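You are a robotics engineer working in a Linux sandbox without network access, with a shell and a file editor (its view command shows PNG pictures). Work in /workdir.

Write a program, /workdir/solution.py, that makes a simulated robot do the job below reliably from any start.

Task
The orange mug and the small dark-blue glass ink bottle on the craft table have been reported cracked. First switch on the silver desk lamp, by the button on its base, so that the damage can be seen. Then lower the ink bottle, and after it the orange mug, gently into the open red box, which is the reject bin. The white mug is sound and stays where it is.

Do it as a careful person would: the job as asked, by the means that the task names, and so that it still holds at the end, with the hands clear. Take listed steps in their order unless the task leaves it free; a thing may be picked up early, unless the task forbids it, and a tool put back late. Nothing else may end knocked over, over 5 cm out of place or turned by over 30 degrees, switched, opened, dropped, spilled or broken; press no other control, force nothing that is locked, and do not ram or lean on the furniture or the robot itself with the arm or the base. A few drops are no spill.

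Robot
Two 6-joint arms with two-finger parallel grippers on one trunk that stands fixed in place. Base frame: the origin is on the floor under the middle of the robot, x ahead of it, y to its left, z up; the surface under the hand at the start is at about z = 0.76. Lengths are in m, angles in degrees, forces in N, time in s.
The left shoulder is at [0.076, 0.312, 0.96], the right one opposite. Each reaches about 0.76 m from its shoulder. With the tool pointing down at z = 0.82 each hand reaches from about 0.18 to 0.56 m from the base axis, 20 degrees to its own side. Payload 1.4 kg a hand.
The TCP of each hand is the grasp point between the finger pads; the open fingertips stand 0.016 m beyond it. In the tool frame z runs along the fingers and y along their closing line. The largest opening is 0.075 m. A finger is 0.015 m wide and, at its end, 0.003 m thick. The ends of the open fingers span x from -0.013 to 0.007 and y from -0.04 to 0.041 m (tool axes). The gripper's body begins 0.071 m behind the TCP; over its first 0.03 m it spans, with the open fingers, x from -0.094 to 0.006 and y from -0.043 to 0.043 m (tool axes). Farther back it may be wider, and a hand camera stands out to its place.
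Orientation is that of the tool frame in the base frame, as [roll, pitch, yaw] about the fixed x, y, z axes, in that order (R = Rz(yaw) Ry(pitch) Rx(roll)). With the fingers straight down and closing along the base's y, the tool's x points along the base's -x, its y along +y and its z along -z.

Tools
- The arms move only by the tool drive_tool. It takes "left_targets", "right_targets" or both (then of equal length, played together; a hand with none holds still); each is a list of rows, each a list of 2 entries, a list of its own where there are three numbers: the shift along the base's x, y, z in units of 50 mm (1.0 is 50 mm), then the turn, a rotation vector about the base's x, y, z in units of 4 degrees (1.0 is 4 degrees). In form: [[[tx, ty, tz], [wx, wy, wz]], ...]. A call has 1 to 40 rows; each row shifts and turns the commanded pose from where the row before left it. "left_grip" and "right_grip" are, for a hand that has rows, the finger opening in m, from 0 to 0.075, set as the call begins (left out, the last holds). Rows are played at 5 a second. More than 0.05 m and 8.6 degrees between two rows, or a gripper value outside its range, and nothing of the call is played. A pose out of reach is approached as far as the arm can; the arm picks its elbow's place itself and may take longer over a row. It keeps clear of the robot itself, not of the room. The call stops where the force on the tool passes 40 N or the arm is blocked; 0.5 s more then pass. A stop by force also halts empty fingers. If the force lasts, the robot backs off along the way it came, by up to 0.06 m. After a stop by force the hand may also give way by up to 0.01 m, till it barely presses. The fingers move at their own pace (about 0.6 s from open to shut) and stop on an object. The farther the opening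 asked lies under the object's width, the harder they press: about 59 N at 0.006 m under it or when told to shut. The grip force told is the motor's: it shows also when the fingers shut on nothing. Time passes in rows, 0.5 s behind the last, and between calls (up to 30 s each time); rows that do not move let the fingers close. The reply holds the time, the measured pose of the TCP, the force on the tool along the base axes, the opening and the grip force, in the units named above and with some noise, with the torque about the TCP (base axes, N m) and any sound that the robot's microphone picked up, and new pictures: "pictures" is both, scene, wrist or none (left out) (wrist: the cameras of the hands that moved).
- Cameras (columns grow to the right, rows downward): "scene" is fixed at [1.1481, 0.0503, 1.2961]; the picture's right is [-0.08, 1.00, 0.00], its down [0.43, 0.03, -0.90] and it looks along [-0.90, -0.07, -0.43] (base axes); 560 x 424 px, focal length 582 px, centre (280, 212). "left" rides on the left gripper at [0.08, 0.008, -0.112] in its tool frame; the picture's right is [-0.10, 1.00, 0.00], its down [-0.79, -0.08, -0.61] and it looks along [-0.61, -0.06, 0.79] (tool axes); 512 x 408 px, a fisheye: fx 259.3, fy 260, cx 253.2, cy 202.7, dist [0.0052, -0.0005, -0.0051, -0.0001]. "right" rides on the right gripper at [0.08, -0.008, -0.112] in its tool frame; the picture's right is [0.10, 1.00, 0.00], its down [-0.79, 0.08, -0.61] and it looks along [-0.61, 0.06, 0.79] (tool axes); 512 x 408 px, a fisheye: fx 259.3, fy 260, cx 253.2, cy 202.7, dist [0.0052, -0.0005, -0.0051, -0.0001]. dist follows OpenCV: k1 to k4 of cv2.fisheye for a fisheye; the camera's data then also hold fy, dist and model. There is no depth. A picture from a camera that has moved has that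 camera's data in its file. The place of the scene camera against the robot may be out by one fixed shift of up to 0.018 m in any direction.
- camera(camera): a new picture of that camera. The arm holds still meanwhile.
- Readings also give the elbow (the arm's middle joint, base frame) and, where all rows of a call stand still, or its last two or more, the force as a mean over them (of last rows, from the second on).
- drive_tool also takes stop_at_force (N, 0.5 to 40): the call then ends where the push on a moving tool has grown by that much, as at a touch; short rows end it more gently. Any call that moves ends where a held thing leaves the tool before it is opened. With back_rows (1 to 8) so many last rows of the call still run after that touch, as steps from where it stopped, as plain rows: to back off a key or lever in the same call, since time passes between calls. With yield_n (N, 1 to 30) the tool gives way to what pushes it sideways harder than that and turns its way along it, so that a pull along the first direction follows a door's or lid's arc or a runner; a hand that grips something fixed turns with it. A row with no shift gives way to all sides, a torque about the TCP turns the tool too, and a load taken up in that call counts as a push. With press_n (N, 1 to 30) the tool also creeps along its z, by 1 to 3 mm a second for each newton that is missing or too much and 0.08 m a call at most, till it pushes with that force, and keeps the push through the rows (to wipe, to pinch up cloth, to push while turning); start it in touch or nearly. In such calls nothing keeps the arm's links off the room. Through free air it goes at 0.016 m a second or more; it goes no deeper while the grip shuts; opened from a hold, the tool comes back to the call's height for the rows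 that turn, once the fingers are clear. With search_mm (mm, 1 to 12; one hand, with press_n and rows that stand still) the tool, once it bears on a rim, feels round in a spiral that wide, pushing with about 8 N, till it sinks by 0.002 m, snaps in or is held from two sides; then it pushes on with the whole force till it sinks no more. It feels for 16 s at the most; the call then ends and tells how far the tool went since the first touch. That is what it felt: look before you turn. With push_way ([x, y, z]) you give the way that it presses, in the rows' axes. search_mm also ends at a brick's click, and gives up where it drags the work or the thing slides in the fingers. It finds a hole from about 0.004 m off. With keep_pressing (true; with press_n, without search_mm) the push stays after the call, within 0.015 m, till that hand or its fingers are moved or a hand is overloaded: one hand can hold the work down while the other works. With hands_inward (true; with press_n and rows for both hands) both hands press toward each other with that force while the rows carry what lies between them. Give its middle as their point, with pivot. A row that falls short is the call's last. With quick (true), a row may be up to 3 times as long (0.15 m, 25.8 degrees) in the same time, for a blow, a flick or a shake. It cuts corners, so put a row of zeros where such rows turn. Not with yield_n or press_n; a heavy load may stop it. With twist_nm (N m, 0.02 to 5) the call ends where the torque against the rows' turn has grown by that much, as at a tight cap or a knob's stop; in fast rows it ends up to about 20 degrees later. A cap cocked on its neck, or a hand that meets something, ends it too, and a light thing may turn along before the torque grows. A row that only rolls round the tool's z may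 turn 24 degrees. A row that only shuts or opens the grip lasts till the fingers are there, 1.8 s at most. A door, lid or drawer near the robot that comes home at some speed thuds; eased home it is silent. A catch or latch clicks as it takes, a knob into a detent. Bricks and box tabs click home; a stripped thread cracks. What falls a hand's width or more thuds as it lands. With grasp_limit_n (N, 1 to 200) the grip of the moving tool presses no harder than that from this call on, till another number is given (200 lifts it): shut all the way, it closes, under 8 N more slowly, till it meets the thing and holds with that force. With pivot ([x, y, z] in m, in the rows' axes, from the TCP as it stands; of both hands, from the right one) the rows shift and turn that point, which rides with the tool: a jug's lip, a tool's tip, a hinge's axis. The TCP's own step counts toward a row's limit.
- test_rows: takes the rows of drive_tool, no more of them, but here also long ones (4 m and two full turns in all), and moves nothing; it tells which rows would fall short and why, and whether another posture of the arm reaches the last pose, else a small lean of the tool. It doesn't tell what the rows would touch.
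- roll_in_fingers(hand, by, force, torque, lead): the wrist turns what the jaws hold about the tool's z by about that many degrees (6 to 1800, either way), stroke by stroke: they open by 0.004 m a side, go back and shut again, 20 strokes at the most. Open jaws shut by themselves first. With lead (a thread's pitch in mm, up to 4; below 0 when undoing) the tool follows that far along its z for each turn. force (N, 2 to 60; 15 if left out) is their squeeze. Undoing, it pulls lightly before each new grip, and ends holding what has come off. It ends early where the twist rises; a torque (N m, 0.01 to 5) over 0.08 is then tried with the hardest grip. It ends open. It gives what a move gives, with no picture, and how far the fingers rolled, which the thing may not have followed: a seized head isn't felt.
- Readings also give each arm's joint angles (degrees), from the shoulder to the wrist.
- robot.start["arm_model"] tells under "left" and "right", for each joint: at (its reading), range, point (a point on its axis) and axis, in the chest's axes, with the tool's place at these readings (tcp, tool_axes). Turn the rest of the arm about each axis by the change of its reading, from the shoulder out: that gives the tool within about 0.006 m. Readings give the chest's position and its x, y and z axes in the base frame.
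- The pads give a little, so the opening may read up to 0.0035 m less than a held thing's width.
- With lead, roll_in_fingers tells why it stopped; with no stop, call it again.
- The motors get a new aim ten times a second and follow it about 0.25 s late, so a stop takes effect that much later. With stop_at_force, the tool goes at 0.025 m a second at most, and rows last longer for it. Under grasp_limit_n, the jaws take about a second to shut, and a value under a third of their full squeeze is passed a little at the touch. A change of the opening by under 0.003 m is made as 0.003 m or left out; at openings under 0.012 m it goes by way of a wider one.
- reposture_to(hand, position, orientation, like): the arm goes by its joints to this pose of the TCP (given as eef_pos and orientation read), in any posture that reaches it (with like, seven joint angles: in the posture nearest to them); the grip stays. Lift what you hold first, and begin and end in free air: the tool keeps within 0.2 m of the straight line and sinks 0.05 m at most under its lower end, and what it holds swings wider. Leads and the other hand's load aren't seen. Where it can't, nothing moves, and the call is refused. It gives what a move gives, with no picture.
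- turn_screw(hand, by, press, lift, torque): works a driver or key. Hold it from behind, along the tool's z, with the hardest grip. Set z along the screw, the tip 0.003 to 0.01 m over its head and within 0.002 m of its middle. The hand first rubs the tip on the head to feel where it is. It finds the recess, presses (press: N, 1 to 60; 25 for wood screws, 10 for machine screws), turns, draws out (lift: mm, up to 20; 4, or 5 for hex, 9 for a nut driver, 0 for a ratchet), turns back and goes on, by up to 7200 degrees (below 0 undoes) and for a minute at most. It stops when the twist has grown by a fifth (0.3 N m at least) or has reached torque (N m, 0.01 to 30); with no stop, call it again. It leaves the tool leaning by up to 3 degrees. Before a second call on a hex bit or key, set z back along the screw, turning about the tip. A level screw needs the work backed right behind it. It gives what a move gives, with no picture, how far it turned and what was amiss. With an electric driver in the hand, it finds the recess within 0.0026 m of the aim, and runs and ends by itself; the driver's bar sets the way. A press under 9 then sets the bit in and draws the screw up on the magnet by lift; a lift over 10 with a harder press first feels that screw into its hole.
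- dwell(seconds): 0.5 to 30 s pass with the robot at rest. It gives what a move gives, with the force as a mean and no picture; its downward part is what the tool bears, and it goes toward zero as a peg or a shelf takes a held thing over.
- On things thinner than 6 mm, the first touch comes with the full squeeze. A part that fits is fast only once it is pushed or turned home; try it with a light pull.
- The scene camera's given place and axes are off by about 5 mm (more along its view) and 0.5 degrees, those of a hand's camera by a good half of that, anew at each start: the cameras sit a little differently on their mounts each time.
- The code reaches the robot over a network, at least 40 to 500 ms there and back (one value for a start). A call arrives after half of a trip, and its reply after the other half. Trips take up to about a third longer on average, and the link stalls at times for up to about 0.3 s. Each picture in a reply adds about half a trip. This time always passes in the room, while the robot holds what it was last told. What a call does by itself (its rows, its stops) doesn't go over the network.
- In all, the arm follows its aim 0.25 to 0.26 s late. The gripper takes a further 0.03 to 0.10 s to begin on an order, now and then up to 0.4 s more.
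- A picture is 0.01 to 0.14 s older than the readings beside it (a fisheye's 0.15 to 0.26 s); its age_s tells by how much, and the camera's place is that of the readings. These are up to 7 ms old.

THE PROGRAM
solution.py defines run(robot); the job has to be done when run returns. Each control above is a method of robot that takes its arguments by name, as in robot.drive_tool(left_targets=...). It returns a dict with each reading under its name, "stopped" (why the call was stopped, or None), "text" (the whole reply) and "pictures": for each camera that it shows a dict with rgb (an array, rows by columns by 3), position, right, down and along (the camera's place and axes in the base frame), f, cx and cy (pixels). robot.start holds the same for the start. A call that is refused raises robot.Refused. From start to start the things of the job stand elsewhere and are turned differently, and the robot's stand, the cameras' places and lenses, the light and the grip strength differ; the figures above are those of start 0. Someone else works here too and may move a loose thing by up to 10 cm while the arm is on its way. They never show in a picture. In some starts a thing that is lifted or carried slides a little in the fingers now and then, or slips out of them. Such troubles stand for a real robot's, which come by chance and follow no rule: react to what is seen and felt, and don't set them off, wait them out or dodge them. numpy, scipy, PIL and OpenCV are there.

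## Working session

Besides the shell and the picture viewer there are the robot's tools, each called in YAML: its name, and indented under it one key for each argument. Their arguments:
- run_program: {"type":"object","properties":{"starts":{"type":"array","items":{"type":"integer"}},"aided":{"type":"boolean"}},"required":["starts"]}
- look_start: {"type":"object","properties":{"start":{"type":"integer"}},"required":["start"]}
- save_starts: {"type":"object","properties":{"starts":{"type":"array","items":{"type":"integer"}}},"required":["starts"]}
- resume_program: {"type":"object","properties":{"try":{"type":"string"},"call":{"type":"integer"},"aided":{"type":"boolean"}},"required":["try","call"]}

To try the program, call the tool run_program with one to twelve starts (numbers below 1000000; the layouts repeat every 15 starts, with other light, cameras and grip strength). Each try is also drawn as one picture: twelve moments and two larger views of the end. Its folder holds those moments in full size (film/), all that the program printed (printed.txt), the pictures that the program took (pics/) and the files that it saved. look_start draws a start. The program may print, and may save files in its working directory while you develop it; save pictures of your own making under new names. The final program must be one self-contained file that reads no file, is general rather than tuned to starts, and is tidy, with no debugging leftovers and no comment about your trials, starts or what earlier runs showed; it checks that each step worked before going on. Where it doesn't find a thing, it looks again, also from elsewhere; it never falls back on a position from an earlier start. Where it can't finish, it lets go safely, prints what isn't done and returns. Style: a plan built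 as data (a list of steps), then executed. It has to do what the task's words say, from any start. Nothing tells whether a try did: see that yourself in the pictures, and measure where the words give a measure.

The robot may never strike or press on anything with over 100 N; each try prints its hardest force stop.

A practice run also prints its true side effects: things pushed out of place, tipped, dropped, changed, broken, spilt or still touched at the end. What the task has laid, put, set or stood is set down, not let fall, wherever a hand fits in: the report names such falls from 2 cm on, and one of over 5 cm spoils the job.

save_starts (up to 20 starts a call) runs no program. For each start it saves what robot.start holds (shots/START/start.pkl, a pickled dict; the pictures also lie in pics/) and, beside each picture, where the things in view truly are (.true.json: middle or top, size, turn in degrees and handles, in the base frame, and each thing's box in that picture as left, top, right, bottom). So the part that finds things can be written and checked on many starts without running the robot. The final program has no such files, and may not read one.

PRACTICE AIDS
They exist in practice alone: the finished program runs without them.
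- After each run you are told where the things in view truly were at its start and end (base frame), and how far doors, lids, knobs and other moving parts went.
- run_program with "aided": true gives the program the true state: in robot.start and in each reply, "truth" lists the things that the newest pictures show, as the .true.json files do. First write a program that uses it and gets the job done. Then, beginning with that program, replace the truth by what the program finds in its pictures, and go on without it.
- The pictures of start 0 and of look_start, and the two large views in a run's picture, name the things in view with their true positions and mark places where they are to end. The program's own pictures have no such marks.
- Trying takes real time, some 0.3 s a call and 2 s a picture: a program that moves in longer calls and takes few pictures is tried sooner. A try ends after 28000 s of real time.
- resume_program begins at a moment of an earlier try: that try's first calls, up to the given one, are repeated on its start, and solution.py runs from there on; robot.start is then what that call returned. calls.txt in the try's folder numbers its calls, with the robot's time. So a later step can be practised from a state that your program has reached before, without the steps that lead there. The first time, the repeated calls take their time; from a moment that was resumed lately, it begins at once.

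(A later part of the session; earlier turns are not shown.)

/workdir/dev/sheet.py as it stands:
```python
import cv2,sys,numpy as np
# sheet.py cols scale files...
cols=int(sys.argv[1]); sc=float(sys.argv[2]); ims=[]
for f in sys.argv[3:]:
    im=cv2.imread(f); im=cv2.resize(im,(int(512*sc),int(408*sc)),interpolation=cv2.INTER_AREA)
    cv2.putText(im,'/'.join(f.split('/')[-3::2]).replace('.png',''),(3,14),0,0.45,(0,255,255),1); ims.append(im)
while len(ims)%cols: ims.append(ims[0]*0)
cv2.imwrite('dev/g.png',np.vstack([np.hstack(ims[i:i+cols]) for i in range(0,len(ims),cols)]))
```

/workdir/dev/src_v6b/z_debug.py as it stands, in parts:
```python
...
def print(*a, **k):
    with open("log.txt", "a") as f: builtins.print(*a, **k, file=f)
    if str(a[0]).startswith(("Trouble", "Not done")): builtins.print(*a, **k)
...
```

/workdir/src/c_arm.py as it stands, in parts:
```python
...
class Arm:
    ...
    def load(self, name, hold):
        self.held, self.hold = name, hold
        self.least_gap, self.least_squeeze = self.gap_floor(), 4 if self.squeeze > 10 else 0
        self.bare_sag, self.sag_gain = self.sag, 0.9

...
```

```bash
cd /workdir && cat src/e_plan.py src/c_arm.py
```

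```text
# ---------------------------------------------------------------- choosing poses

# The ways to take a thing that stands or lies, best first. The pads close on a point that is `along`
# the thing's x, `aside` of it along the closing line, and at a height. Headings count from the thing's
# x if it lies, else from the way the arm reaches. `gaps` bound the opening of a good hold, and
# `rolls` are turns of the whole grip about the thing's axis. The mug barely fits between the fingers,
# so they come in at a `slant`, past its rim. A lying mug is taken lightly by its top.
Grip = namedtuple("Grip", "opening along aside height headings leans hover gaps squeeze rolls slant", defaults=[[0], 0])
ROUND, STEEP, SLANTED = np.arange(-60, 70, 10) * DEG, np.arange(10, 42, 4) * DEG, np.arange(20, 58, 4) * DEG
ENDWISE, CROSSWISE, ROLLS = [0, np.pi], [-np.pi / 2, np.pi / 2], np.arange(-30, 31, 6) * DEG
GRIPS = {
    ("bottle", False): [Grip(OPEN, 0, 0, 0.026, ROUND, STEEP, 0.06, (0.044, 0.057), 20),
                        Grip(0.063, 0, 0, 0.026, ROUND * 2, STEEP, 0.06, (0.044, 0.057), 20)],
    ("bottle", True): [Grip(0.066, -0.011, 0, 0.018, ENDWISE, STEEP, 0.055, (0.044, 0.057), 20),
                       Grip(0.066, -0.026, 0, 0.02, ENDWISE, STEEP, 0.055, (0.044, 0.057), 40),
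                       Grip(OPEN, 0, 0, 0.025, CROSSWISE, STEEP, 0.05, (0.062, 0.073), 20),
                       Grip(0.046, 0.031, 0, 0.0255, ENDWISE, STEEP, 0.05, (0.026, 0.036), 40, ROLLS)],
    ("mug", False): [Grip(OPEN, 0, 0, 0.06, ROUND, SLANTED, 0.045, (0.063, 0.073), 40, slant=1),
                     Grip(0.038, 0, 0.029, 0.069, ROUND, SLANTED, 0.045, (0.002, 0.022), 60)],
    ("mug", True): [Grip(OPEN, 0.027, 0, 0.034, ENDWISE, np.union1d(STEEP, SLANTED), 0.055, (0.06, 0.073), 6, ROLLS)],
}
PAD = np.array([-0.004, 0.0, 0.008])

# The lamp above its base as (start, end, radius), with y the way that its arm points.
LAMP_TURN = -147.4 * DEG
LAMP_RODS = [([0, 0, 0.03], [0, -0.048, 0.285], 0.018), ([0, -0.02, 0.07], [0, -0.04, 0.17], 0.008),
             ([0, -0.048, 0.285], [0, 0.17, 0.425], 0.018), ([0, 0.185, 0.43], [0, 0.2, 0.39], 0.035),
             ([0, 0.222, 0.345], [0, 0.215, 0.36], 0.07)]
STAND_MIDDLE, STAND_HALF = np.array([0.0, 0.0, 0.84]), np.array([0.163, 0.435, 0.031])


def to_rod(points, start, end, radius):
    axis = np.subtract(end, start)
    share = np.clip((points - start) @ axis / (axis @ axis), 0, 1)
    return np.linalg.norm(points - start - share[..., None] * axis, axis=-1) - radius


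def to_solid(*outsides):
    """Distance to a solid, from the distances beyond each of its pairs of faces."""
    outsides = np.stack(outsides)
    return np.linalg.norm(np.maximum(outsides, 0), axis=0) + np.minimum(outsides.max(axis=0), 0)


def to_thing(name, points):
    """Distance to a thing from points in its frame. "handle" is the mug's handle alone."""
    x, y, z = np.moveaxis(points, -1, 0)
    if name == "box":
        wall = to_solid(np.abs(x) - BOX_HALF, np.abs(y) - BOX_HALF) + BOX_WALL / 2
        return to_solid(np.abs(wall) - BOX_WALL / 2, z - BOX_HEIGHT)
    if name == "bottle":
        return np.minimum(to_solid(np.hypot(x, y) - BOTTLE_RADIUS, z - 0.05),
                          to_solid(np.hypot(x, y) - 0.016, z - BOTTLE_HEIGHT))
    if name == "lamp":
        points = points @ yawed(LAMP_TURN)
        return np.min([to_rod(points, *r) for r in LAMP_RODS], axis=0)
    if name == "lamp base":
        return to_solid(np.hypot(x, y) - 0.085, z - 0.025)
    handle = to_solid(np.abs(x - 0.054) - 0.02, np.abs(y) - 0.006, z - 0.081)
    return handle if name == "handle" else np.minimum(handle, to_solid(np.hypot(x, y) - MUG_RADIUS, z - MUG_HEIGHT))


def balls(points, radius):
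    return np.c_[points, np.full(len(points), radius)]


def hand_balls(gap):
    """The hand as balls (x, y, z, radius) in the tool's frame."""
    fingers = [finger(side, gap, [0.016, 0.004, -0.008, -0.02, -0.032, -0.044, -0.056, -0.07], 4) for side in (-1, 1)]
    return np.vstack([balls(np.vstack(fingers), 0.0),
                      balls(grid([-0.08, -0.044, -0.008], [-0.05, -0.025, 0, 0.025, 0.05], [-0.085]), 0.016),
                      balls(grid([-0.044], [0], [-0.115, -0.15, -0.18]), 0.034),
                      balls(grid([-0.075], [-0.016, 0.016], [-0.166]), 0.035),
                      balls(grid([-0.112], [0], [-0.166]), 0.035),
                      balls(grid([0.0, 0.025, 0.05, 0.07], [0], [-0.13]), 0.014),
                      balls(grid([0.093], [-0.008, 0.008], [-0.128]), 0.02)])


def load_balls(name):
    """A carried thing as balls in its own frame."""
    if name == "bottle":
        return balls(lathe((BOTTLE_RADIUS, 0), (BOTTLE_RADIUS, 0.04), (0.0155, BOTTLE_HEIGHT), sides=16), 0.0)
    return np.vstack([balls(lathe(*[(MUG_RADIUS, z) for z in (0, 0.04, 0.07, MUG_HEIGHT)], sides=20), 0.0),
                      balls(HANDLE, 0.006)])


def clearance(scene, arm, poses, gap, at=None):
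    """For tool poses, the least room round the hand, its load and the forearm, and the least
    room of a joint to its limits (a millimetre to the degree). at names the thing being worked on."""
    aims = Pose(turn(-arm.error[:3]) @ poses.axes, poses.origin - arm.error[3:])
    joints, miss = arm.solve(aims)
    slack = np.minimum(joints - arm.limits[0], arm.limits[1] - joints).min(axis=-1) / DEG * 0.001 - 3 * miss
    hand = hand_balls(gap)
    if arm.held:
        load = load_balls(arm.held)
        hand = np.vstack([hand, np.c_[arm.hold.points(load[:, :3]), load[:, 3]]])
    links = arm.forward(joints)[1]
    forearm = [links[:, 3] + share * (links[:, 2] - links[:, 3]) for share in (0, 0.2, 0.4, 0.6)]
    points = np.concatenate([poses.points(hand[:, :3]), np.stack(forearm, 1)], axis=1)
    room = np.minimum(to_solid(*np.moveaxis(np.abs(points - STAND_MIDDLE) - STAND_HALF, -1, 0)),
                      points[..., 2] - TABLE + 0.03)
    for name in scene.known - {arm.held}:
        local = scene.pose(name).inverse().points(points)
        solids = {"lamp": ["lamp", "lamp base"]}.get(name, [name])
        if name == at:
            solids = {"lamp": ["lamp"], "mug": ["handle"]}.get(name, [])
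        for solid in solids:
            room = np.minimum(room, to_thing(solid, local))
    return (room - np.r_[hand[:, 3], [0.042] * 4]).min(axis=-1), slack


def best_pose(scene, arm, poses, gap, rise, merit, at=None, enough=0.02, slant=0):
    """The pose with the most room, there and on the way down to it, plus merit; and its room."""
    def worth(room, slack):
        return np.minimum(room, enough) + 8 * np.minimum(room - 0.003, 0) + 0.5 * np.minimum(slack, 0.025)

    room, slack = clearance(scene, arm, poses, gap, at)
    short = np.argsort(-worth(room, slack) - merit)[:150]
    poses, room, slack, merit = poses.pick(short), room[short], slack[short], merit[short]
    for share in (0.25, 0.5, 0.75, 1):
        above = poses.shifted(share * rise * arm.way_out(poses, slant))
        room_above, slack_above = clearance(scene, arm, above, gap, at)
        room = np.min([room, room_above, 10 * slack + 0.002], axis=0)
    away = np.array([np.linalg.norm(arm.pose.step_to(Pose(*pose)) * [0.1, 0.1, 0.1, 1, 1, 0]) for pose in zip(*poses)])
    best = np.argmax(worth(room, np.minimum(slack, slack_above + 0.01)) + merit - 0.004 * np.tanh(away / 0.015))
    return poses.pick(best), room[best]


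def choose_press(scene, arm):
    button = scene.pose("lamp").point(BUTTON)
    turns, leans = grid(np.arange(-70, 80, 10) * DEG, np.arange(20, 45, 5) * DEG).T
    axes = tool_axes(np.round(arm.outward(button), 1) + turns, leans)
    merit = -0.01 * np.abs(turns) - 0.02 * leans
    return best_pose(scene, arm, Pose(axes, button - axes @ FINGERTIP), 0.0, 0.04, merit, "lamp", 0.035)


def choose_grasp(scene, arm, name, grip):
    middle = scene.spot(name).point([grip.along, 0, grip.height])
    outward = np.round(arm.outward(middle), 1)
    headings, leans, asides, rolls = grid(grip.headings, grip.leans, np.unique([-grip.aside, grip.aside]), grip.rolls).T
    headings = headings + (scene.place(name)[2] if scene.lies(name) else outward)
    ahead = 0.03 * (leans - 21 * DEG) * (asides != 0)  # centres a slanted finger inside the mug
    axes = tool_axes(headings, leans)
    poses = Pose(axes, Pose(yawed(headings), middle).point(np.c_[ahead, asides, 0 * ahead]) - axes @ PAD)
    poses = scene.pose(name) @ Pose(yawed(rolls), np.zeros(3)) @ scene.pose(name).inverse() @ poses
    merit = -0.006 * np.abs(wrapped(headings - outward)) - 0.015 * leans - 0.06 * np.abs(rolls)
    return best_pose(scene, arm, poses, grip.opening, grip.hover, merit, name, slant=grip.slant)


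def choose_grip(scene, arm, name, failed):
    """The first way to take a thing that leaves the hand room, else the one with the most; and its room.
    A way counts as tighter for each time that it has failed."""
    grips = GRIPS[name, scene.lies(name)]
    rooms = [choose_grasp(scene, arm, name, grip)[1] - 0.002 * sum(grip is old for old in failed) for grip in grips]
    best = np.argmax(np.minimum(rooms, 0.004))
    return grips[best], rooms[best]


def choose_spot(scene, arm):
    """Where to set the load down in the box; the bottle leaves as much room as it can for the mug."""
    box, side = scene.pose("box"), scene.side(arm.held)
    spots = np.arange(-0.042, 0.043, 0.007)
    options = grid(spots, spots, np.arange(-180, 180, 10) * DEG, np.array([-12, 0, 12]) * DEG if side else [0])
    turns = wrapped(scene.place("box")[2] + options[:, 2] - arm.outward(box.origin))
    options, turns = options[np.abs(turns) < 75 * DEG], turns[np.abs(turns) < 75 * DEG]
    rests, tool = posture(arm.held, side) @ Pose(yawed(options[:, 3]), np.zeros(3)), arm.hold.inverse()
    yaws = arm.outward(box.origin) + turns - heading_of(rests @ tool)
    loads = Pose(yawed(yaws), box.points(np.c_[options[:, :2], np.full(len(options), BOX_WALL)])) @ rests
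    merit, enough = -0.002 * (np.abs(turns) + np.abs(options[:, 3])), 0.016
    if arm.held == "bottle":
        mug_spots = loads.inverse().points(box.points(grid([-0.03, 0.03], [-0.03, 0.03], [0.03])))
        merit, enough = merit + 0.25 * to_thing("bottle", mug_spots).max(axis=1), 0.012
    return best_pose(scene, arm, loads @ tool, release_gap(arm), 0.04, merit, enough=enough)


def release_gap(arm):
    return min(OPEN, arm.gap + (0.012 if arm.held == "bottle" else 0.016))


def choose_route(scene, arm, goal, at=None):
    """Waypoints to a pose: straight if there is room, else by way of higher or nearer places."""
    start = arm.pose
    step = start.step_to(goal)
    back = -yawed(arm.outward(start.origin + step[3:] / 2))[:, 0]
    routes = [[goal]]
    for share, turned, up, near in grid([0, 0.5, 1], [0, 0.5, 1], [-0.06, 0, 0.05, 0.1], [0, 0.05, 0.1]):
        via = start.moved(np.r_[step[:3] * turned, step[3:] * share + up * UP + near * back])
        if via.origin[2] > min(start.origin[2], goal.origin[2]) - 0.001:
            routes.append([via, goal])

    def judge(route):
        legs = list(zip([start] + route, route))
        poses = [a.moved(a.step_to(b) * share) for a, b in legs for share in np.linspace(0, 1, 9)]
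        room, slack = clearance(scene, arm, stack(poses), arm.gap, at)
        wanted = np.minimum(0.025, np.linspace(room[0], room[-1], len(room)))
        lack = np.max(wanted - room) + np.max(np.minimum(0.003, min(slack[0], slack[-1])) - slack).clip(0)
        return max(lack, 0), sum(np.linalg.norm(b.origin - a.origin) for a, b in legs)

    if judge(routes[0])[0] < 0.004:
        return routes[0]
    return min(routes, key=lambda route: np.dot(judge(route), [1, 0.03]))


# ---------------------------------------------------------------- one arm

OUT_OF_REACH = "hand out of reach"
EMPTY_GAP = {"bottle": 0.02, "mug": 0.002}  # under its thinnest part


class Arm:
    """An arm's readings, kinematics and motions. Poses given to it are true poses: `error` is
    the step from the read pose of the tool to the true one."""

    FRICTION = np.array([0.25, 0.55, 0.55, 0.4, 0.42, 0.3]) * DEG  # how far joints trail their aim
    STIFFNESS = np.array([80, 80, 80, 10, 10, 10])  # N m to the radian
    STRAIGHTEST_ELBOW = 24 * DEG

    def __init__(self, robot, side):
        self.robot, self.side = robot, side
        start = robot.start
        model = start["arm_model"][side]
        chest = Pose(np.array(start["chest axes"], float).T, np.array(start["chest position"], float))
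        self.live = [k for k, (low, high) in enumerate(model["range"]) if high > low]
        self.rest = np.array(model["at"])[self.live] * DEG
        self.limits = np.array(model["range"])[self.live].T * DEG
        self.limits[0, 2] = self.STRAIGHTEST_ELBOW
        self.pivots = chest.points(np.array(model["point"])[self.live])
        self.hinges = unit(np.array(model["axis"])[self.live] @ chest.axes.T)
        tool = Rotation.from_matrix(np.array(model["tool_axes"]).T).as_matrix()
        self.rest_tool = chest @ Pose(tool, np.array(model["tcp"]))
        self.error = np.zeros(6)
        self.held, self.hold = None, None  # the thing in the fingers and its pose in the tool's frame
        self.least_gap = self.least_squeeze = 0.0  # under these, the load has slid
        self.sag = self.bare_sag = np.zeros(6)  # how far joints rest from their aim, friction apart
        self.sag_gain = 0.5
        self.clicks = 0
        self.read(start)
        self.command = self.reading
        self.stated_mount = self.mount = self.reading.inverse() @ camera_pose(start["pictures"][side])

    def read(self, reply):
        angles = Rotation.from_euler("xyz", reply[self.side + "_orientation"], degrees=True)
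        self.reading = Pose(angles.as_matrix(), np.array(reply[self.side + "_eef_pos"], float))
        self.joints = np.array(reply[self.side + "_joint angles"])[self.live] * DEG
        self.gap, self.squeeze = reply[self.side + "_finger_gap"], reply[self.side + "_grasp_force"]

    def listen(self, reply):
        self.clicks += sum(line.count("click") for line in reply["text"].splitlines() if line.startswith("heard"))

    @property
    def pose(self):
        return self.reading.moved(self.error)

    def outward(self, point):
        """The heading from the shoulder to a point."""
        return bearing(point - self.pivots[0])

    def way_out(self, pose, slant=0):
        """Straight up with a load, else up in the plane between the fingers, going back by a slant."""
        closing = pose.axes[..., 1]
        return UP if self.held else unit(UP - closing[..., 2:] * closing) - slant * np.cross(closing, UP)

    def forward(self, joints):
        """The tool's pose and the joints' points and axes."""
        chain = Pose(np.eye(3), np.zeros(3))
        points, axes = [], []
        for k, (pivot, hinge) in enumerate(zip(self.pivots, self.hinges)):
            swing = turn(np.multiply.outer(joints[..., k] - self.rest[k], hinge))
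            chain = chain @ Pose(swing, pivot - swing @ pivot)
            points.append(chain.point(pivot))
            axes.append(chain.axes @ hinge)
        return chain @ self.rest_tool, np.stack(points, -2), np.stack(axes, -2)

    def solve(self, goal, rounds=16):
        """Joint angles for poses as read, and by how much they miss."""
        joints = np.broadcast_to(self.joints, goal.origin.shape[:-1] + (6,))
        for _ in range(rounds):
            tool, points, axes = self.forward(joints)
            twist = 0.5 * np.cross(tool.axes, goal.axes, axis=-2).sum(axis=-1)
            miss = np.concatenate([0.2 * twist, goal.origin - tool.origin], -1)
            slopes = np.concatenate([0.2 * axes, np.cross(axes, tool.origin[..., None, :] - points)], -1)
            normal = slopes @ np.swapaxes(slopes, -1, -2) + 1e-4 * np.eye(6)
            change = np.linalg.solve(normal, slopes @ miss[..., None])[..., 0]
            change /= np.maximum(1, np.abs(change).max(axis=-1, keepdims=True) / 0.5)
            joints = np.clip(joints + change, *self.limits)
        return joints, np.linalg.norm(miss, axis=-1)

    def drive(self, aims, grip=None, pause=2, **options):
        """Play a list of commanded poses, then pause for some rows. Gives the reason for a stop."""
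        aims = [self.command] + aims + (aims[-1:] or [self.command]) * pause
        if grip is not None:
            options[self.side + "_grip"] = float(np.clip(grip, 0, OPEN))
        for first in range(0, len(aims) - 1, 40):
            part = aims[first:first + 41]
            steps = [a.step_to(b) for a, b in zip(part, part[1:])]
            rows = [[(s[3:] / 0.05).tolist(), (s[:3] / (4 * DEG)).tolist()] for s in steps]
            reply = self.robot.drive_tool(**{self.side + "_targets": rows}, **options)
            self.read(reply)
            self.listen(reply)
            stop = reply["stopped"] or (OUT_OF_REACH if OUT_OF_REACH in reply["text"] else None)
            self.command = self.reading if stop else part[-1]
            slack = self.gap < self.least_gap or self.squeeze < self.least_squeeze
            if self.held and (slack or "left the tool" in (stop or "")):
                self.report_slip()
            if stop:
                return stop
        return None

    def report_slip(self):
        """The load has moved in the fingers: let them close up, and tell whether they still have it."""
        name, self.held = self.held, None
        for _ in range(8):
            gap = self.gap
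            self.drive([], pause=3)
            if self.gap < EMPTY_GAP[name] or (abs(self.gap - gap) < 0.001 and self.squeeze >= self.least_squeeze):
                break
        if self.gap >= EMPTY_GAP[name]:
            self.held, self.least_gap = name, self.gap_floor()
            raise Trouble(f"the {name} slid in the fingers")
        self.unload()
        raise Trouble(f"the {name} slipped out of the fingers")

    @staticmethod
    def line(start, end, pace):
        """Poses from start to end that ease in and out; pace is the mean length of a row."""
        step = start.step_to(end)
        count = int(extent(step) / pace) + 1
        return [start.moved(step * (1 - np.cos(np.pi * (k + 1) / count)) / 2) for k in range(count)]

    def led(self, pose, joints, lead):
        """The aim that lies beyond a pose by these joint angles."""
        return pose.moved(self.forward(joints)[0].step_to(self.forward(joints + lead)[0]))

    def move(self, goal, pace=0.01, **options):
        """Go straight to a pose, with each joint's aim leading by its friction and its sag."""
        aim = goal.moved(-self.error)
        step = self.reading.step_to(aim)
        step *= min(1, 0.03 / (extent(step) + 1e-9))
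        marks = [self.reading, self.reading.moved(step), aim.moved(-step), aim, self.command]
        now, early, late, wanted, pulled = self.solve(stack(marks))[0]
        ways = [np.sign(change) * (np.abs(change) > 0.1 * DEG) for change in (early - now, wanted - late)]
        slack = np.clip(pulled - now - self.sag, -self.FRICTION, self.FRICTION)
        first, last = (self.sag + np.where(way, way * self.FRICTION, slack) for way in ways)
        start, end = self.led(self.reading, now, first), self.led(aim, wanted, last)
        stop = self.drive(self.line(self.command, start, 0.015) + self.line(start, end, pace), **options)
        reached = self.solve(self.reading)[0]
        if not stop and extent(self.reading.step_to(aim)) > 0.03:  # at a joint's end rows fall short untold
            self.command = self.led(self.reading, reached, self.sag)
        elif not stop:
            self.sag = self.sag + np.where(ways[1], self.sag_gain * np.clip(wanted - reached, -3 * DEG, 3 * DEG), 0)
            self.sag_gain = max(0.25, self.sag_gain * 0.65)
        return stop

    def feel_to(self, goal):
        """A short move among the things: a hand that is stopped or stays too high has met one."""
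        if self.move(goal) or self.pose.origin[2] > goal.origin[2] + 0.011:
            raise Trouble(f"something is in the way of the {self.side} hand")

    def settle(self, goal, within):
        """Move to a pose and take out what is left over."""
        for attempt in range(3):
            if self.distance(goal) < within or (attempt and self.distance(goal) > 0.02):
                break
            self.feel_to(goal)

    def push(self, point, force):
        """Bear straight down with a point of the tool, by bending each joint's spring for its
        share of the force. Gives how far the point sank."""
        joints = self.solve(self.reading)[0]
        tool, pivots, hinges = self.forward(joints)
        torques = np.cross(hinges, tool.point(point) - pivots) @ -UP * force
        lead = self.sag + torques / self.STIFFNESS + np.tanh(torques / 0.1) * self.FRICTION
        height = self.reading.point(point)[2]
        self.drive(self.line(self.command, self.led(self.reading, joints, lead), 0.008))
        return height - self.reading.point(point)[2]

    def gap_floor(self):
        """A solid thing keeps its width in the fingers, while a pinched wall may settle."""
        return self.gap - 0.002 if self.gap > 0.025 else EMPTY_GAP["mug"]

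    def load(self, name, hold):
        self.held, self.hold = name, hold
        self.least_gap, self.least_squeeze = self.gap_floor(), 4 if self.squeeze > 10 else 0
        self.bare_sag, self.sag_gain = self.sag, 0.9

    def unload(self):
        self.held, self.sag = None, self.bare_sag

    def grip(self, gap, **options):
        self.drive([], grip=gap, pause=6, **options)

    def release(self, gap):
        """Open the fingers. They leave out a very short step, which a harder squeeze makes longer."""
        self.grip(gap)
        if self.squeeze > 3:
            self.grip(0.0, grasp_limit_n=60)
            self.grip(gap)

    def distance(self, goal):
        return np.linalg.norm(goal.origin - self.pose.origin)

    def view(self):
        """A new picture, and the tool's read pose that goes with it."""
        reply = self.robot.camera(camera=self.side)
        self.listen(reply)
        picture = reply["pictures"][self.side]
        return View(picture, self.mount.inverse(), self.gap), camera_pose(picture) @ self.stated_mount.inverse()

    def calibrate_mount(self):
        """Find where the camera truly sits, from the open fingertips in its picture."""
        view, _ = self.view()
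        tips = [("dark", finger(side, self.gap, [0.016, 0.0])) for side in (-1, 1)]
        tool = self.stated_mount.inverse()
        fit = view.fit(np.zeros(3), np.eye(3) * 0.003 ** 2, tool.shifted, tips, np.zeros(view.size, bool), [8, 5, 3, 2])
        if fit.met > 0.45:
            self.mount = tool.shifted(fit.state).inverse()
        return fit.met > 0.45
```

```bash
cd /workdir && cat dev/mugphase.py; python3 dev/mugphase.py 039_start315 | cut -c1-200 | tail -70
```

```text
import sys,re
for r in sys.argv[1:]:
    L=open(f'/workdir/runs/{r}/log.txt').read().split('\n'); i=[k for k,l in enumerate(L) if l.startswith('Done: lower the ink')][0]; print('==',r)
    for l in L[i+1:]:
        if l.strip().startswith('plan'): continue
        m=re.match(r'#(\d+) t=\S+ r (\w+)<(\w+)<(\w+) at (\[.*?\]) (off \[.*?\])?.*gap (\S+) sq (\S+) F (\[.*?\]).*?(foot \S+)?\s*$',l)
        if m: print(m[1],m[2][:4],m[3][:6],m[4][:6],re.sub(r'\s+',' ',m[6] or ''),'g%.1f'%(float(m[7])*1000),'s'+m[8],m[10] or '')
        else: print(re.sub(r'err \[.*?\] \[.*?\]|bottle\(.*?\)','',l)[:150].strip())
== 039_start315
57 move travel home_i off [0.7 2.1 2. ] g75.1 s0.1 
#58   LOOK r  box(6,-5,0) mug(5,-6,-1) 0.2s
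59 move feel_t settle off [ 1. -0.6 0.4] g75.1 s0.1 
#60   LOOK r  box(5,-5,1) mug(5,-6,-1) 0.2s
61 move feel_t descen off [ 0.7 -0.4 0.2] g75.1 s0.0 
62 move feel_t descen off [1.5 0.9 1.7] g75.1 s0.0 
63 move feel_t descen off [-0.2 -0.6 0.3] g75.1 s0.1 
64 move feel_t descen off [0.9 0.7 1.5] g75.1 s0.1 
#65   LOOK r  mug(5,-6,-1) 0.3s
66 grip _g take  g70.5 s36.3 
67 move rise pick_u off [ -7.9 -6.6 -15.9] g70.5 s36.7 foot 1.9
68 move rise pick_u off [ -2.5 -2. -10.2] g70.5 s36.9 foot 7.0
69 move rise pick_u off [-0.1 0.2 -4.2] g70.5 s36.2 foot 32.7
70 move rise pick_u off [ 0.1 0. -2.3] g70.5 s36.4 foot 54.5
71 move rise lift off [ 0.8 -0.3 -1.5] g70.5 s36.1 foot 102.9
#72   LOOK r  box(5,-5,1) HELD mug [-11.  -9.   8.] tilt 13/5.0 in tool [39.  2. 43.] 0.1s
73 move travel home_i off [-2.3 1.1 0.5] g70.5 s36.4 foot 124.0
#74   LOOK r  box(6,-4,0) HELD mug [-2. -2.  4.] tilt 8/9.0 in tool [41.  3. 51.] 0.2s
75 move travel home_i off [-3.9 0.3 -1.7] g70.8 s36.6 foot 121.5
#76   LOOK r  box(5,-4,0) HELD mug [ 2. -5.  9.] tilt 2/18.0 in tool [40. -1. 53.] 0.2s
77 move travel home_i off [ 1.5 -3.6 1. ] g70.5 s35.2 foot 123.9
#78   LOOK r  box(5,-4,0) HELD mug [ 4. -5.  7.] tilt 3/17.0 in tool [39. -2. 54.] 0.2s
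79 move travel home_i off [-2.4 1.7 -0.3] g70.5 s35.4 foot 123.3
#80   LOOK r  box(5,-4,0) HELD mug [ 4. -4.  8.] tilt 3/17.0 in tool [38. -3. 54.] 0.2s
81 move feel_t settle off [-2.1 -1.7 -0.1] g70.5 s35.1 foot 98.5
#82   LOOK r  box(5,-4,-0) HELD mug [-0. -3.  7.] tilt 3/14.0 in tool [39. -1. 54.] 0.2s
83 move feel_t settle off [-0.3 3. 2.4] g70.5 s35.5 foot 101.0
#84   LOOK r  box(5,-4,0) HELD mug [ 1. -2.  8.] tilt 1/16.0 in tool [39. -1. 54.] 0.2s
85 move feel_t descen off [-1.1 1.7 0.8] g70.5 s35.4 foot 74.2
86 move feel_t descen off [-0.3 0.9 0.8] g70.5 s34.9 foot 48.4
87 move feel_t descen off [-1.6 1.6 -0. ] g70.5 s35.0 foot 21.6
#88   LOOK r  0.2s
89 move set_do lower_ off [2.8 1.3 7.9] g70.5 s35.2 foot 11.8
90 push set_do lower_  g70.5 s35.4 foot 11.0
91 push set_do lower_  g70.5 s34.9 foot 11.7
TRUE before release box [ 466. -138.  760.] tilt 0.0 mug [ 507. -134.  765.] tilt 17.0 bottle [ 426. -148.  764.] tilt 0.0
93 grip _g releas  g75.1 s0.1 
TRUE after box [ 466. -138.  760.] tilt 0.0 mug [ 507. -134.  765.] tilt 17.0 bottle [ 426. -148.  764.] tilt 0.0
95 move rise set_do off [ 0. -0.1 -2.5] g75.1 s0.1 
96 move travel look_f off [-0.5 -0.5 -0.7] g75.1 s0.2 
#97   LOOK r   box(5,-4,1) TRULYMOVED mug [3. 2.] -1deg 0.4s
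98 move travel look_f off [ 0.4 -0.7 0.3] g75.1 s0.0 
#99   LOOK r   box(5,-4,1) 0.4s
100 move travel look_f off [ 0.4 -0.7 0.4] g75.1 s0.0 
#101   LOOK r   box(3,-3,1) mug(13,-5,4)TILT17.0 0.4s
Done: lower the orange mug into the red box
102 move travel clear_ off [-1.4 0.4 -0.9] g75.1 s0.1 
Done: take the right hand clear
```

```bash
cd /workdir && cat src/z_debug.py; ls runs/039_start315/ runs/039_start315/pics | head -80; cat runs/039_start315/printed.txt | tail
```

```text
# ---- debug hooks (development only)
import copy, pickle, time, builtins
def print(*a, **k):
    with open("log.txt", "a") as f: builtins.print(*a, **k, file=f)
    if str(a[0]).startswith(("Trouble", "Not done")): builtins.print(*a, **k)
_DBG = dict(truth={}, looks=[], n=0)
def _true_places():
    T = _DBG["truth"]; P = {}
    for n, k in (("box", "open gift box"), ("mug", "gift mug"), ("bottle", "blue ink bottle")):
        if k in T:
            t = T[k]; a = t["yaw"] * DEG; c = np.array(t["centre"])
            if n == "mug" and t["tilt"] < 45: c = c - 0.0195 * np.array([np.cos(a), np.sin(a), 0])
            P[n] = np.r_[c[:2], a, c[2] - {"box": .04, "mug": .045, "bottle": .034}[n], t["tilt"]]
    if "desk lamp switch" in T and "desk lamp" in T:
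        a = T["desk lamp"]["yaw"] * DEG + np.arctan2(-0.03, 0.047); b = np.array(T["desk lamp switch"]["centre"])
        P["lamp"] = np.r_[(b - yawed(a) @ BUTTON)[:2], a, TABLE, 0]
    return P
class _Robot:
    def __init__(s, r):
        s.r, s.start, s.Refused = r, r.start, r.Refused; s.note(r.start)
    def note(s, rep):
        for t in rep.get("truth") or []: _DBG["truth"][t["name"]] = t
    def camera(s, **k):
        rep = s.r.camera(**k); _DBG["n"] += 1; _DBG["cam"] = _DBG.get("cam", 0) + 1; s.note(rep); _DBG["pic"] = rep["pictures"][k["camera"]]; return rep
    def drive_tool(s, **k):
        rep = s.r.drive_tool(**k); _DBG["n"] += 1; s.note(rep); _DBG["rep"] = rep; return rep
_drive, _look, _run, _best = Arm.drive, Scene.look, run, best_pose
def _d(self, aims, grip=None, pause=2, **o):
    import sys
    who = [sys._getframe(i).f_code.co_name for i in (1, 2, 3)]; goal = sys._getframe(1).f_locals.get("goal"); stop = "?"
    try:
        stop = _drive(self, aims, grip, pause, **o); return stop
    finally:
        r = _DBG["rep"]; heard = [l[:120] for l in r["text"].split("\n") if not l.startswith(("left_", "right_", "chest", "truth", "clock", "right joints allow", "left joints allow")) and l.strip()]
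        off = "" if goal is None else "off %s %.1fdeg" % (((self.pose.origin - goal.origin) * 1000).round(1), np.linalg.norm(self.pose.step_to(goal)[:3]) / DEG)
        print(f"#{_DBG['n']} t={r['clock']} {self.side[0]} {'<'.join(who)} at {self.pose.origin.round(3)} {off} gap {self.gap} sq {self.squeeze} F {r[self.side + '_force']} q3 {self.joints[2] / DEG:.0f} sag {(self.sag[1:4] / DEG).round(1)}",
              "foot %.1f" % ((((self.pose @ self.hold).points(load_balls(self.held)[:, :3])[:, 2].min()) - TABLE) * 1000) if self.held else "", (r["stopped"] or stop or "")[:75], *heard)
def _l(self, arm, **k):
    snap = copy.deepcopy(self.__dict__), {a: copy.deepcopy(b) for a, b in arm.__dict__.items() if a != "robot"}
    t0 = time.process_time(); seen = _look(self, arm, **k); P = _true_places(); out = []
    for n in sorted(seen):
        if n == arm.held:
            p = arm.pose @ arm.hold; e = p.origin - (P[n][[0, 1, 3]] if n in P else 0)
            out.append(f"HELD {n} {(e * 1000).round(0)} tilt {np.arccos(min(1, p.axes[2, 2])) / DEG:.0f}/{P[n][4] if n in P else ''} in tool {(arm.hold.origin * 1000).round(0)}")
        elif n in P:
            e = self.place(n)[:3] - P[n][:3]; per = {"box": np.pi / 2, "bottle": 1e-9}.get(n, 2 * np.pi)
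            out.append(f"{n}({e[0] * 1000:.0f},{e[1] * 1000:.0f},{((e[2] + per / 2) % per - per / 2) / DEG:.0f})" + (f"TILT{P[n][4]}" if P[n][4] > 3 else "") + (f"LIES{(self.place(n)[:3] * [1000, 1000, 1 / DEG]).round(0)}" if self.lies(n) else ""))
        else: out.append(f"{n}{(self.place(n) * [1000, 1000, 1 / DEG, 1]).round(0)}")
    for n, p in P.items():
        old = _DBG.setdefault("old", {}).get(n)
        if old is not None and n != arm.held and np.linalg.norm(old[:2] - p[:2]) > 0.0025: out.append(f"TRULYMOVED {n} {((p - old)[:2] * 1000).round(0)} {(p - old)[2] / DEG:.0f}deg")
        _DBG["old"][n] = p
    print(f"#{_DBG['n']}   LOOK {arm.side[0]} err {(arm.error[:3] / DEG).round(1)} {(arm.error[3:] * 1000).round(0)}", *out, f"{time.process_time() - t0:.1f}s")
    pickle.dump(dict(scene=snap[0], arm=snap[1], k=k, pic=_DBG["pic"], truth=P, raw=copy.deepcopy(_DBG["truth"])) if 0 else dict(scene=snap[0], arm={a: (tuple(b) if isinstance(b, Pose) else b) for a, b in snap[1].items()}, k=k, pic={a: b for a, b in _DBG["pic"].items() if a != "rgb"}, truth=P, cam=_DBG["cam"]), open(f"look{_DBG['n']:03d}.pkl", "wb"))
    return seen
def best_pose(scene, arm, poses, *a, **k):
    t0 = time.process_time(); p, room = _best(scene, arm, poses, *a, **k)
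    print(f"      plan {p.origin.round(3)} heading {bearing(np.cross(p.axes[:, 1], UP)) / DEG:.0f} lean {np.arccos(-p.axes[2, 2]) / DEG:.0f} room {room * 1000:.0f} {time.process_time() - t0:.1f}s"); return p, room
_grip = Arm.grip
def _g(self, gap, **o):
    def note(tag):
        _DBG["robot"].camera(camera="scene"); P = _true_places()
        print("      TRUE", tag, *[f"{n} {(p[[0, 1, 3]] * 1000).round(0)} tilt {p[4]}" for n, p in P.items() if n != "lamp"])
    if _DBG["truth"] and gap > 0: note("before release")
    _grip(self, gap, **o)
    if _DBG["truth"] and gap > 0: note("after")
Arm.drive, Scene.look, Arm.grip = _d, _l, _g
def _glow(self, _g=Job.lamp_glow):
    g = _g(self); print("      glow", round(g[0], 3), g[1], self.left.clicks); return g
Job.lamp_glow = _glow
def run(robot):
    _DBG['robot'] = _Robot(robot); _run(_DBG['robot'])
runs/039_start315/:
calls.txt
film
film.png
log.txt
look005.pkl
look007.pkl
look009.pkl
look011.pkl
look013.pkl
look015.pkl
look027.pkl
look029.pkl
look032.pkl
look039.pkl
look041.pkl
look043.pkl
look047.pkl
look056.pkl
look058.pkl
look060.pkl
look065.pkl
look072.pkl
look074.pkl
look076.pkl
look078.pkl
look080.pkl
look082.pkl
look084.pkl
look088.pkl
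look097.pkl
look099.pkl
look101.pkl
pics
printed.txt
solution.py

runs/039_start315/pics:
000_left.json
000_left.png
000_right.json
000_right.png
000_scene.json
000_scene.png
001_left.json
001_left.png
002_right.json
002_right.png
006_right.json
006_right.png
008_right.json
008_right.png
011_left.json
011_left.png
013_left.json
013_left.png
016_left.json
016_left.png
018_left.json
018_left.png
019_left.json
019_left.png
028_left.json
028_left.png
034_right.json
034_right.png
036_right.json
036_right.png
040_right.json
040_right.png
049_right.json
049_right.png
052_right.json
052_right.png
054_right.json
054_right.png
059_right.json
059_right.png
064_scene.json
064_scene.png
```

View /workdir/runs/039_start315/film.png

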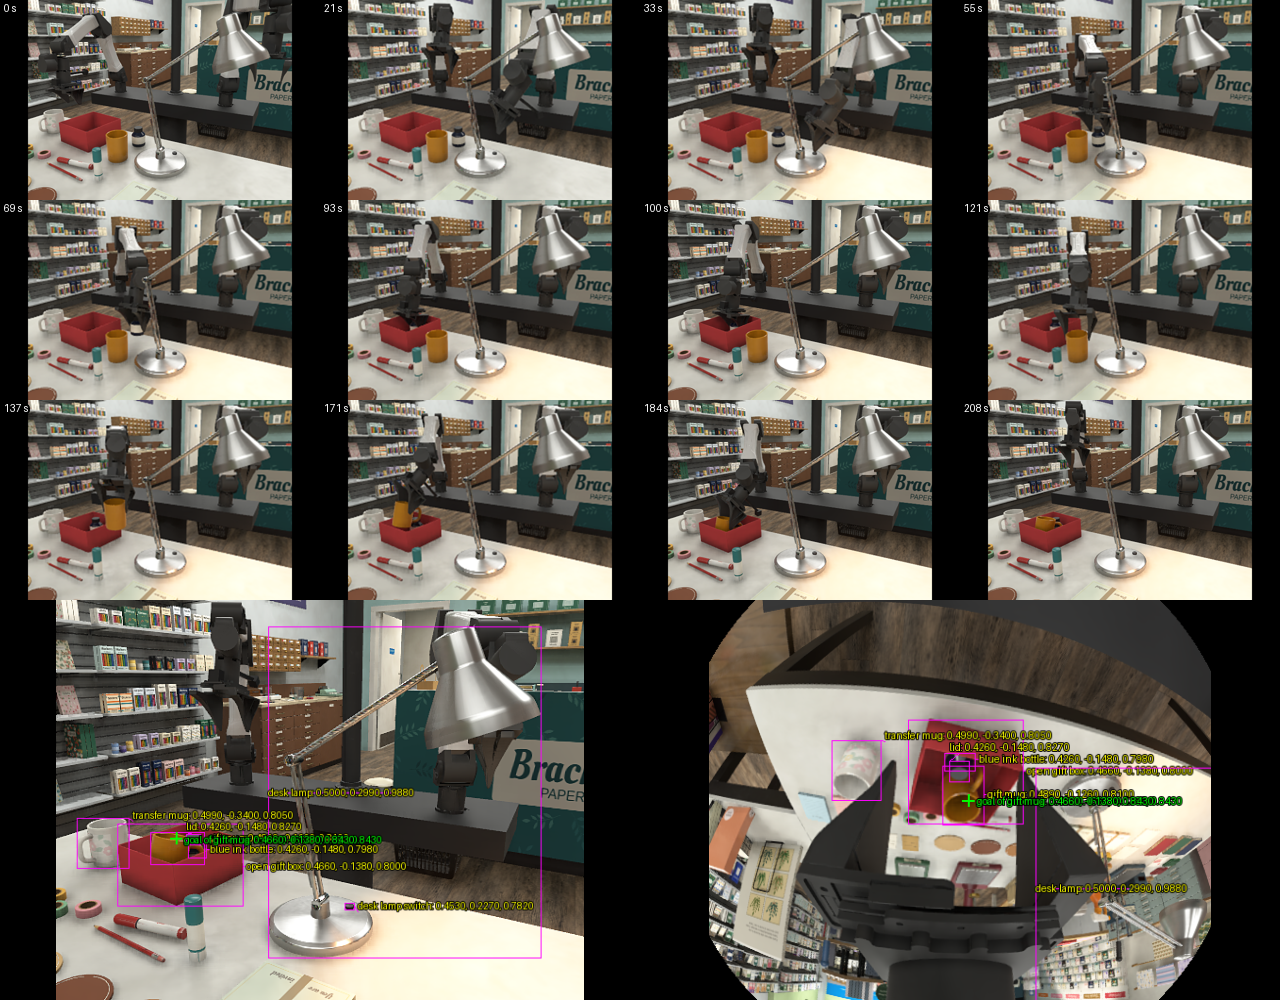

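```bash
cd /workdir && ls runs/039_start315/pics/*.png | tail -22; ls runs/039_start315/film; python3 dev/sheet.py 3 1 $(ls runs/039_start315/pics/*.png | tail -12 | sed -n '1p;4p;7p;8p;10p;12p')
```

```text
runs/039_start315/pics/052_right.png
runs/039_start315/pics/054_right.png
runs/039_start315/pics/059_right.png
runs/039_start315/pics/064_scene.png
runs/039_start315/pics/066_scene.png
runs/039_start315/pics/070_right.png
runs/039_start315/pics/072_right.png
runs/039_start315/pics/075_right.png
runs/039_start315/pics/081_right.png
runs/039_start315/pics/090_right.png
runs/039_start315/pics/092_right.png
runs/039_start315/pics/095_right.png
runs/039_start315/pics/097_right.png
runs/039_start315/pics/100_right.png
runs/039_start315/pics/102_right.png
runs/039_start315/pics/104_right.png
runs/039_start315/pics/109_right.png
runs/039_start315/pics/114_scene.png
runs/039_start315/pics/116_scene.png
runs/039_start315/pics/119_right.png
runs/039_start315/pics/122_right.png
runs/039_start315/pics/124_right.png
00_0s.png
01_21s.png
02_33s.png
03_55s.png
04_69s.png
05_93s.png
06_100s.png
07_121s.png
08_137s.png
09_171s.png
10_184s.png
11_208s.png
```

View /workdir/dev/g.png

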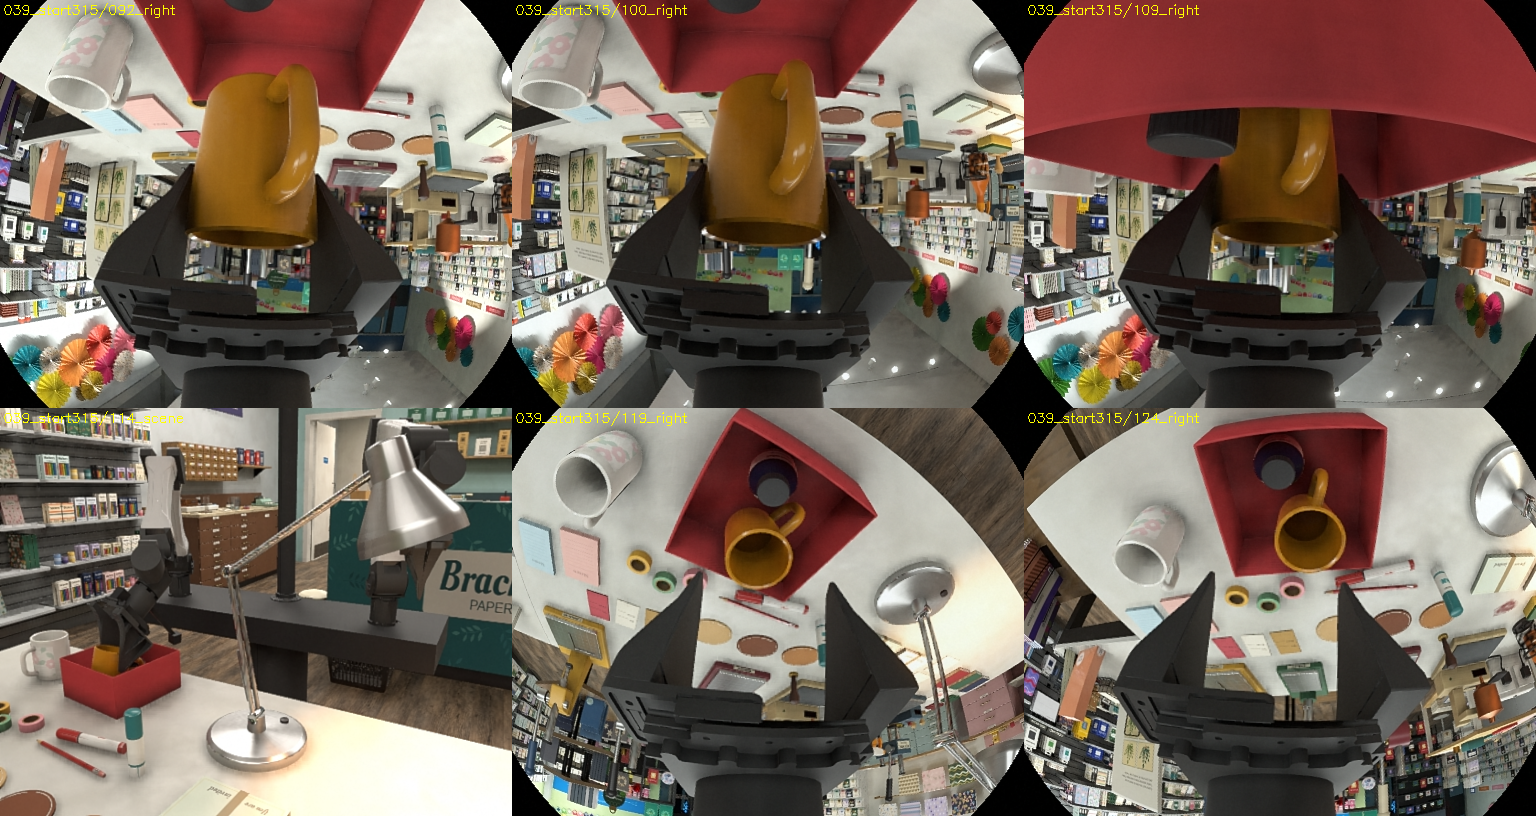

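```bash
cd /workdir && python3 - <<'E'
import cv2, numpy as np, pickle, sys
sys.path.insert(0,'dev')
ims=[]
for f in ['film/09_171s.png','pics/114_scene.png','pics/116_scene.png','film/11_208s.png']:
    im=cv2.imread('runs/039_start315/'+f); print(im.shape)
    s=im.shape[1]/560
    c=im[int(190*s):int(340*s),int(40*s):int(230*s)]
    ims.append(cv2.resize(c,(760,600),interpolation=cv2.INTER_CUBIC))
cv2.imwrite('dev/g.png',np.vstack([np.hstack(ims[:2]),np.hstack(ims[2:])]))
for k in (65,72,74,76,84,88,97,101):
    d=pickle.load(open(f'runs/039_start315/look{k:03d}.pkl','rb')); print(k,{n:np.round(p*[1000,1000,57.3,1000,1]) for n,p in d['truth'].items() if n!='lamp'})
E
```

```text
(400, 640, 3)
(424, 560, 3)
(424, 560, 3)
(400, 640, 3)
65 {'box': array([ 466., -138.,  173.,  760.,    0.]), 'mug': array([ 542.,   56., -167.,  760.,    0.]), 'bottle': array([ 426., -148.,  -89.,  764.,    0.])}
72 {'box': array([ 466., -138.,  173.,  760.,    0.]), 'mug': array([ 519.,   36., -167.,  865.,    5.]), 'bottle': array([ 426., -148.,  -89.,  764.,    0.])}
74 {'box': array([ 466., -138.,  173.,  760.,    0.]), 'mug': array([ 479., -146.,  153.,  878.,    9.]), 'bottle': array([ 426., -148.,  -89.,  764.,    0.])}
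76 {'box': array([ 466., -138.,  173.,  760.,    0.]), 'mug': array([ 469., -136.,  164.,  875.,   18.]), 'bottle': array([ 426., -148.,  -89.,  764.,    0.])}
84 {'box': array([ 466., -138.,  173.,  760.,    0.]), 'mug': array([ 507., -134.,  156.,  852.,   16.]), 'bottle': array([ 426., -148.,  -89.,  764.,    0.])}
88 {'box': array([ 466., -138.,  173.,  760.,    0.]), 'mug': array([ 504., -136.,  156.,  774.,   16.]), 'bottle': array([ 426., -148.,  -89.,  764.,    0.])}
97 {'box': array([ 466., -138.,  173.,  760.,    0.]), 'mug': array([ 507., -134.,  155.,  765.,   17.]), 'bottle': array([ 426., -148.,  -89.,  764.,    0.])}
101 {'box': array([ 466., -138.,  173.,  760.,    0.]), 'mug': array([ 507., -134.,  155.,  765.,   17.]), 'bottle': array([ 426., -148.,  -89.,  764.,    0.])}
```

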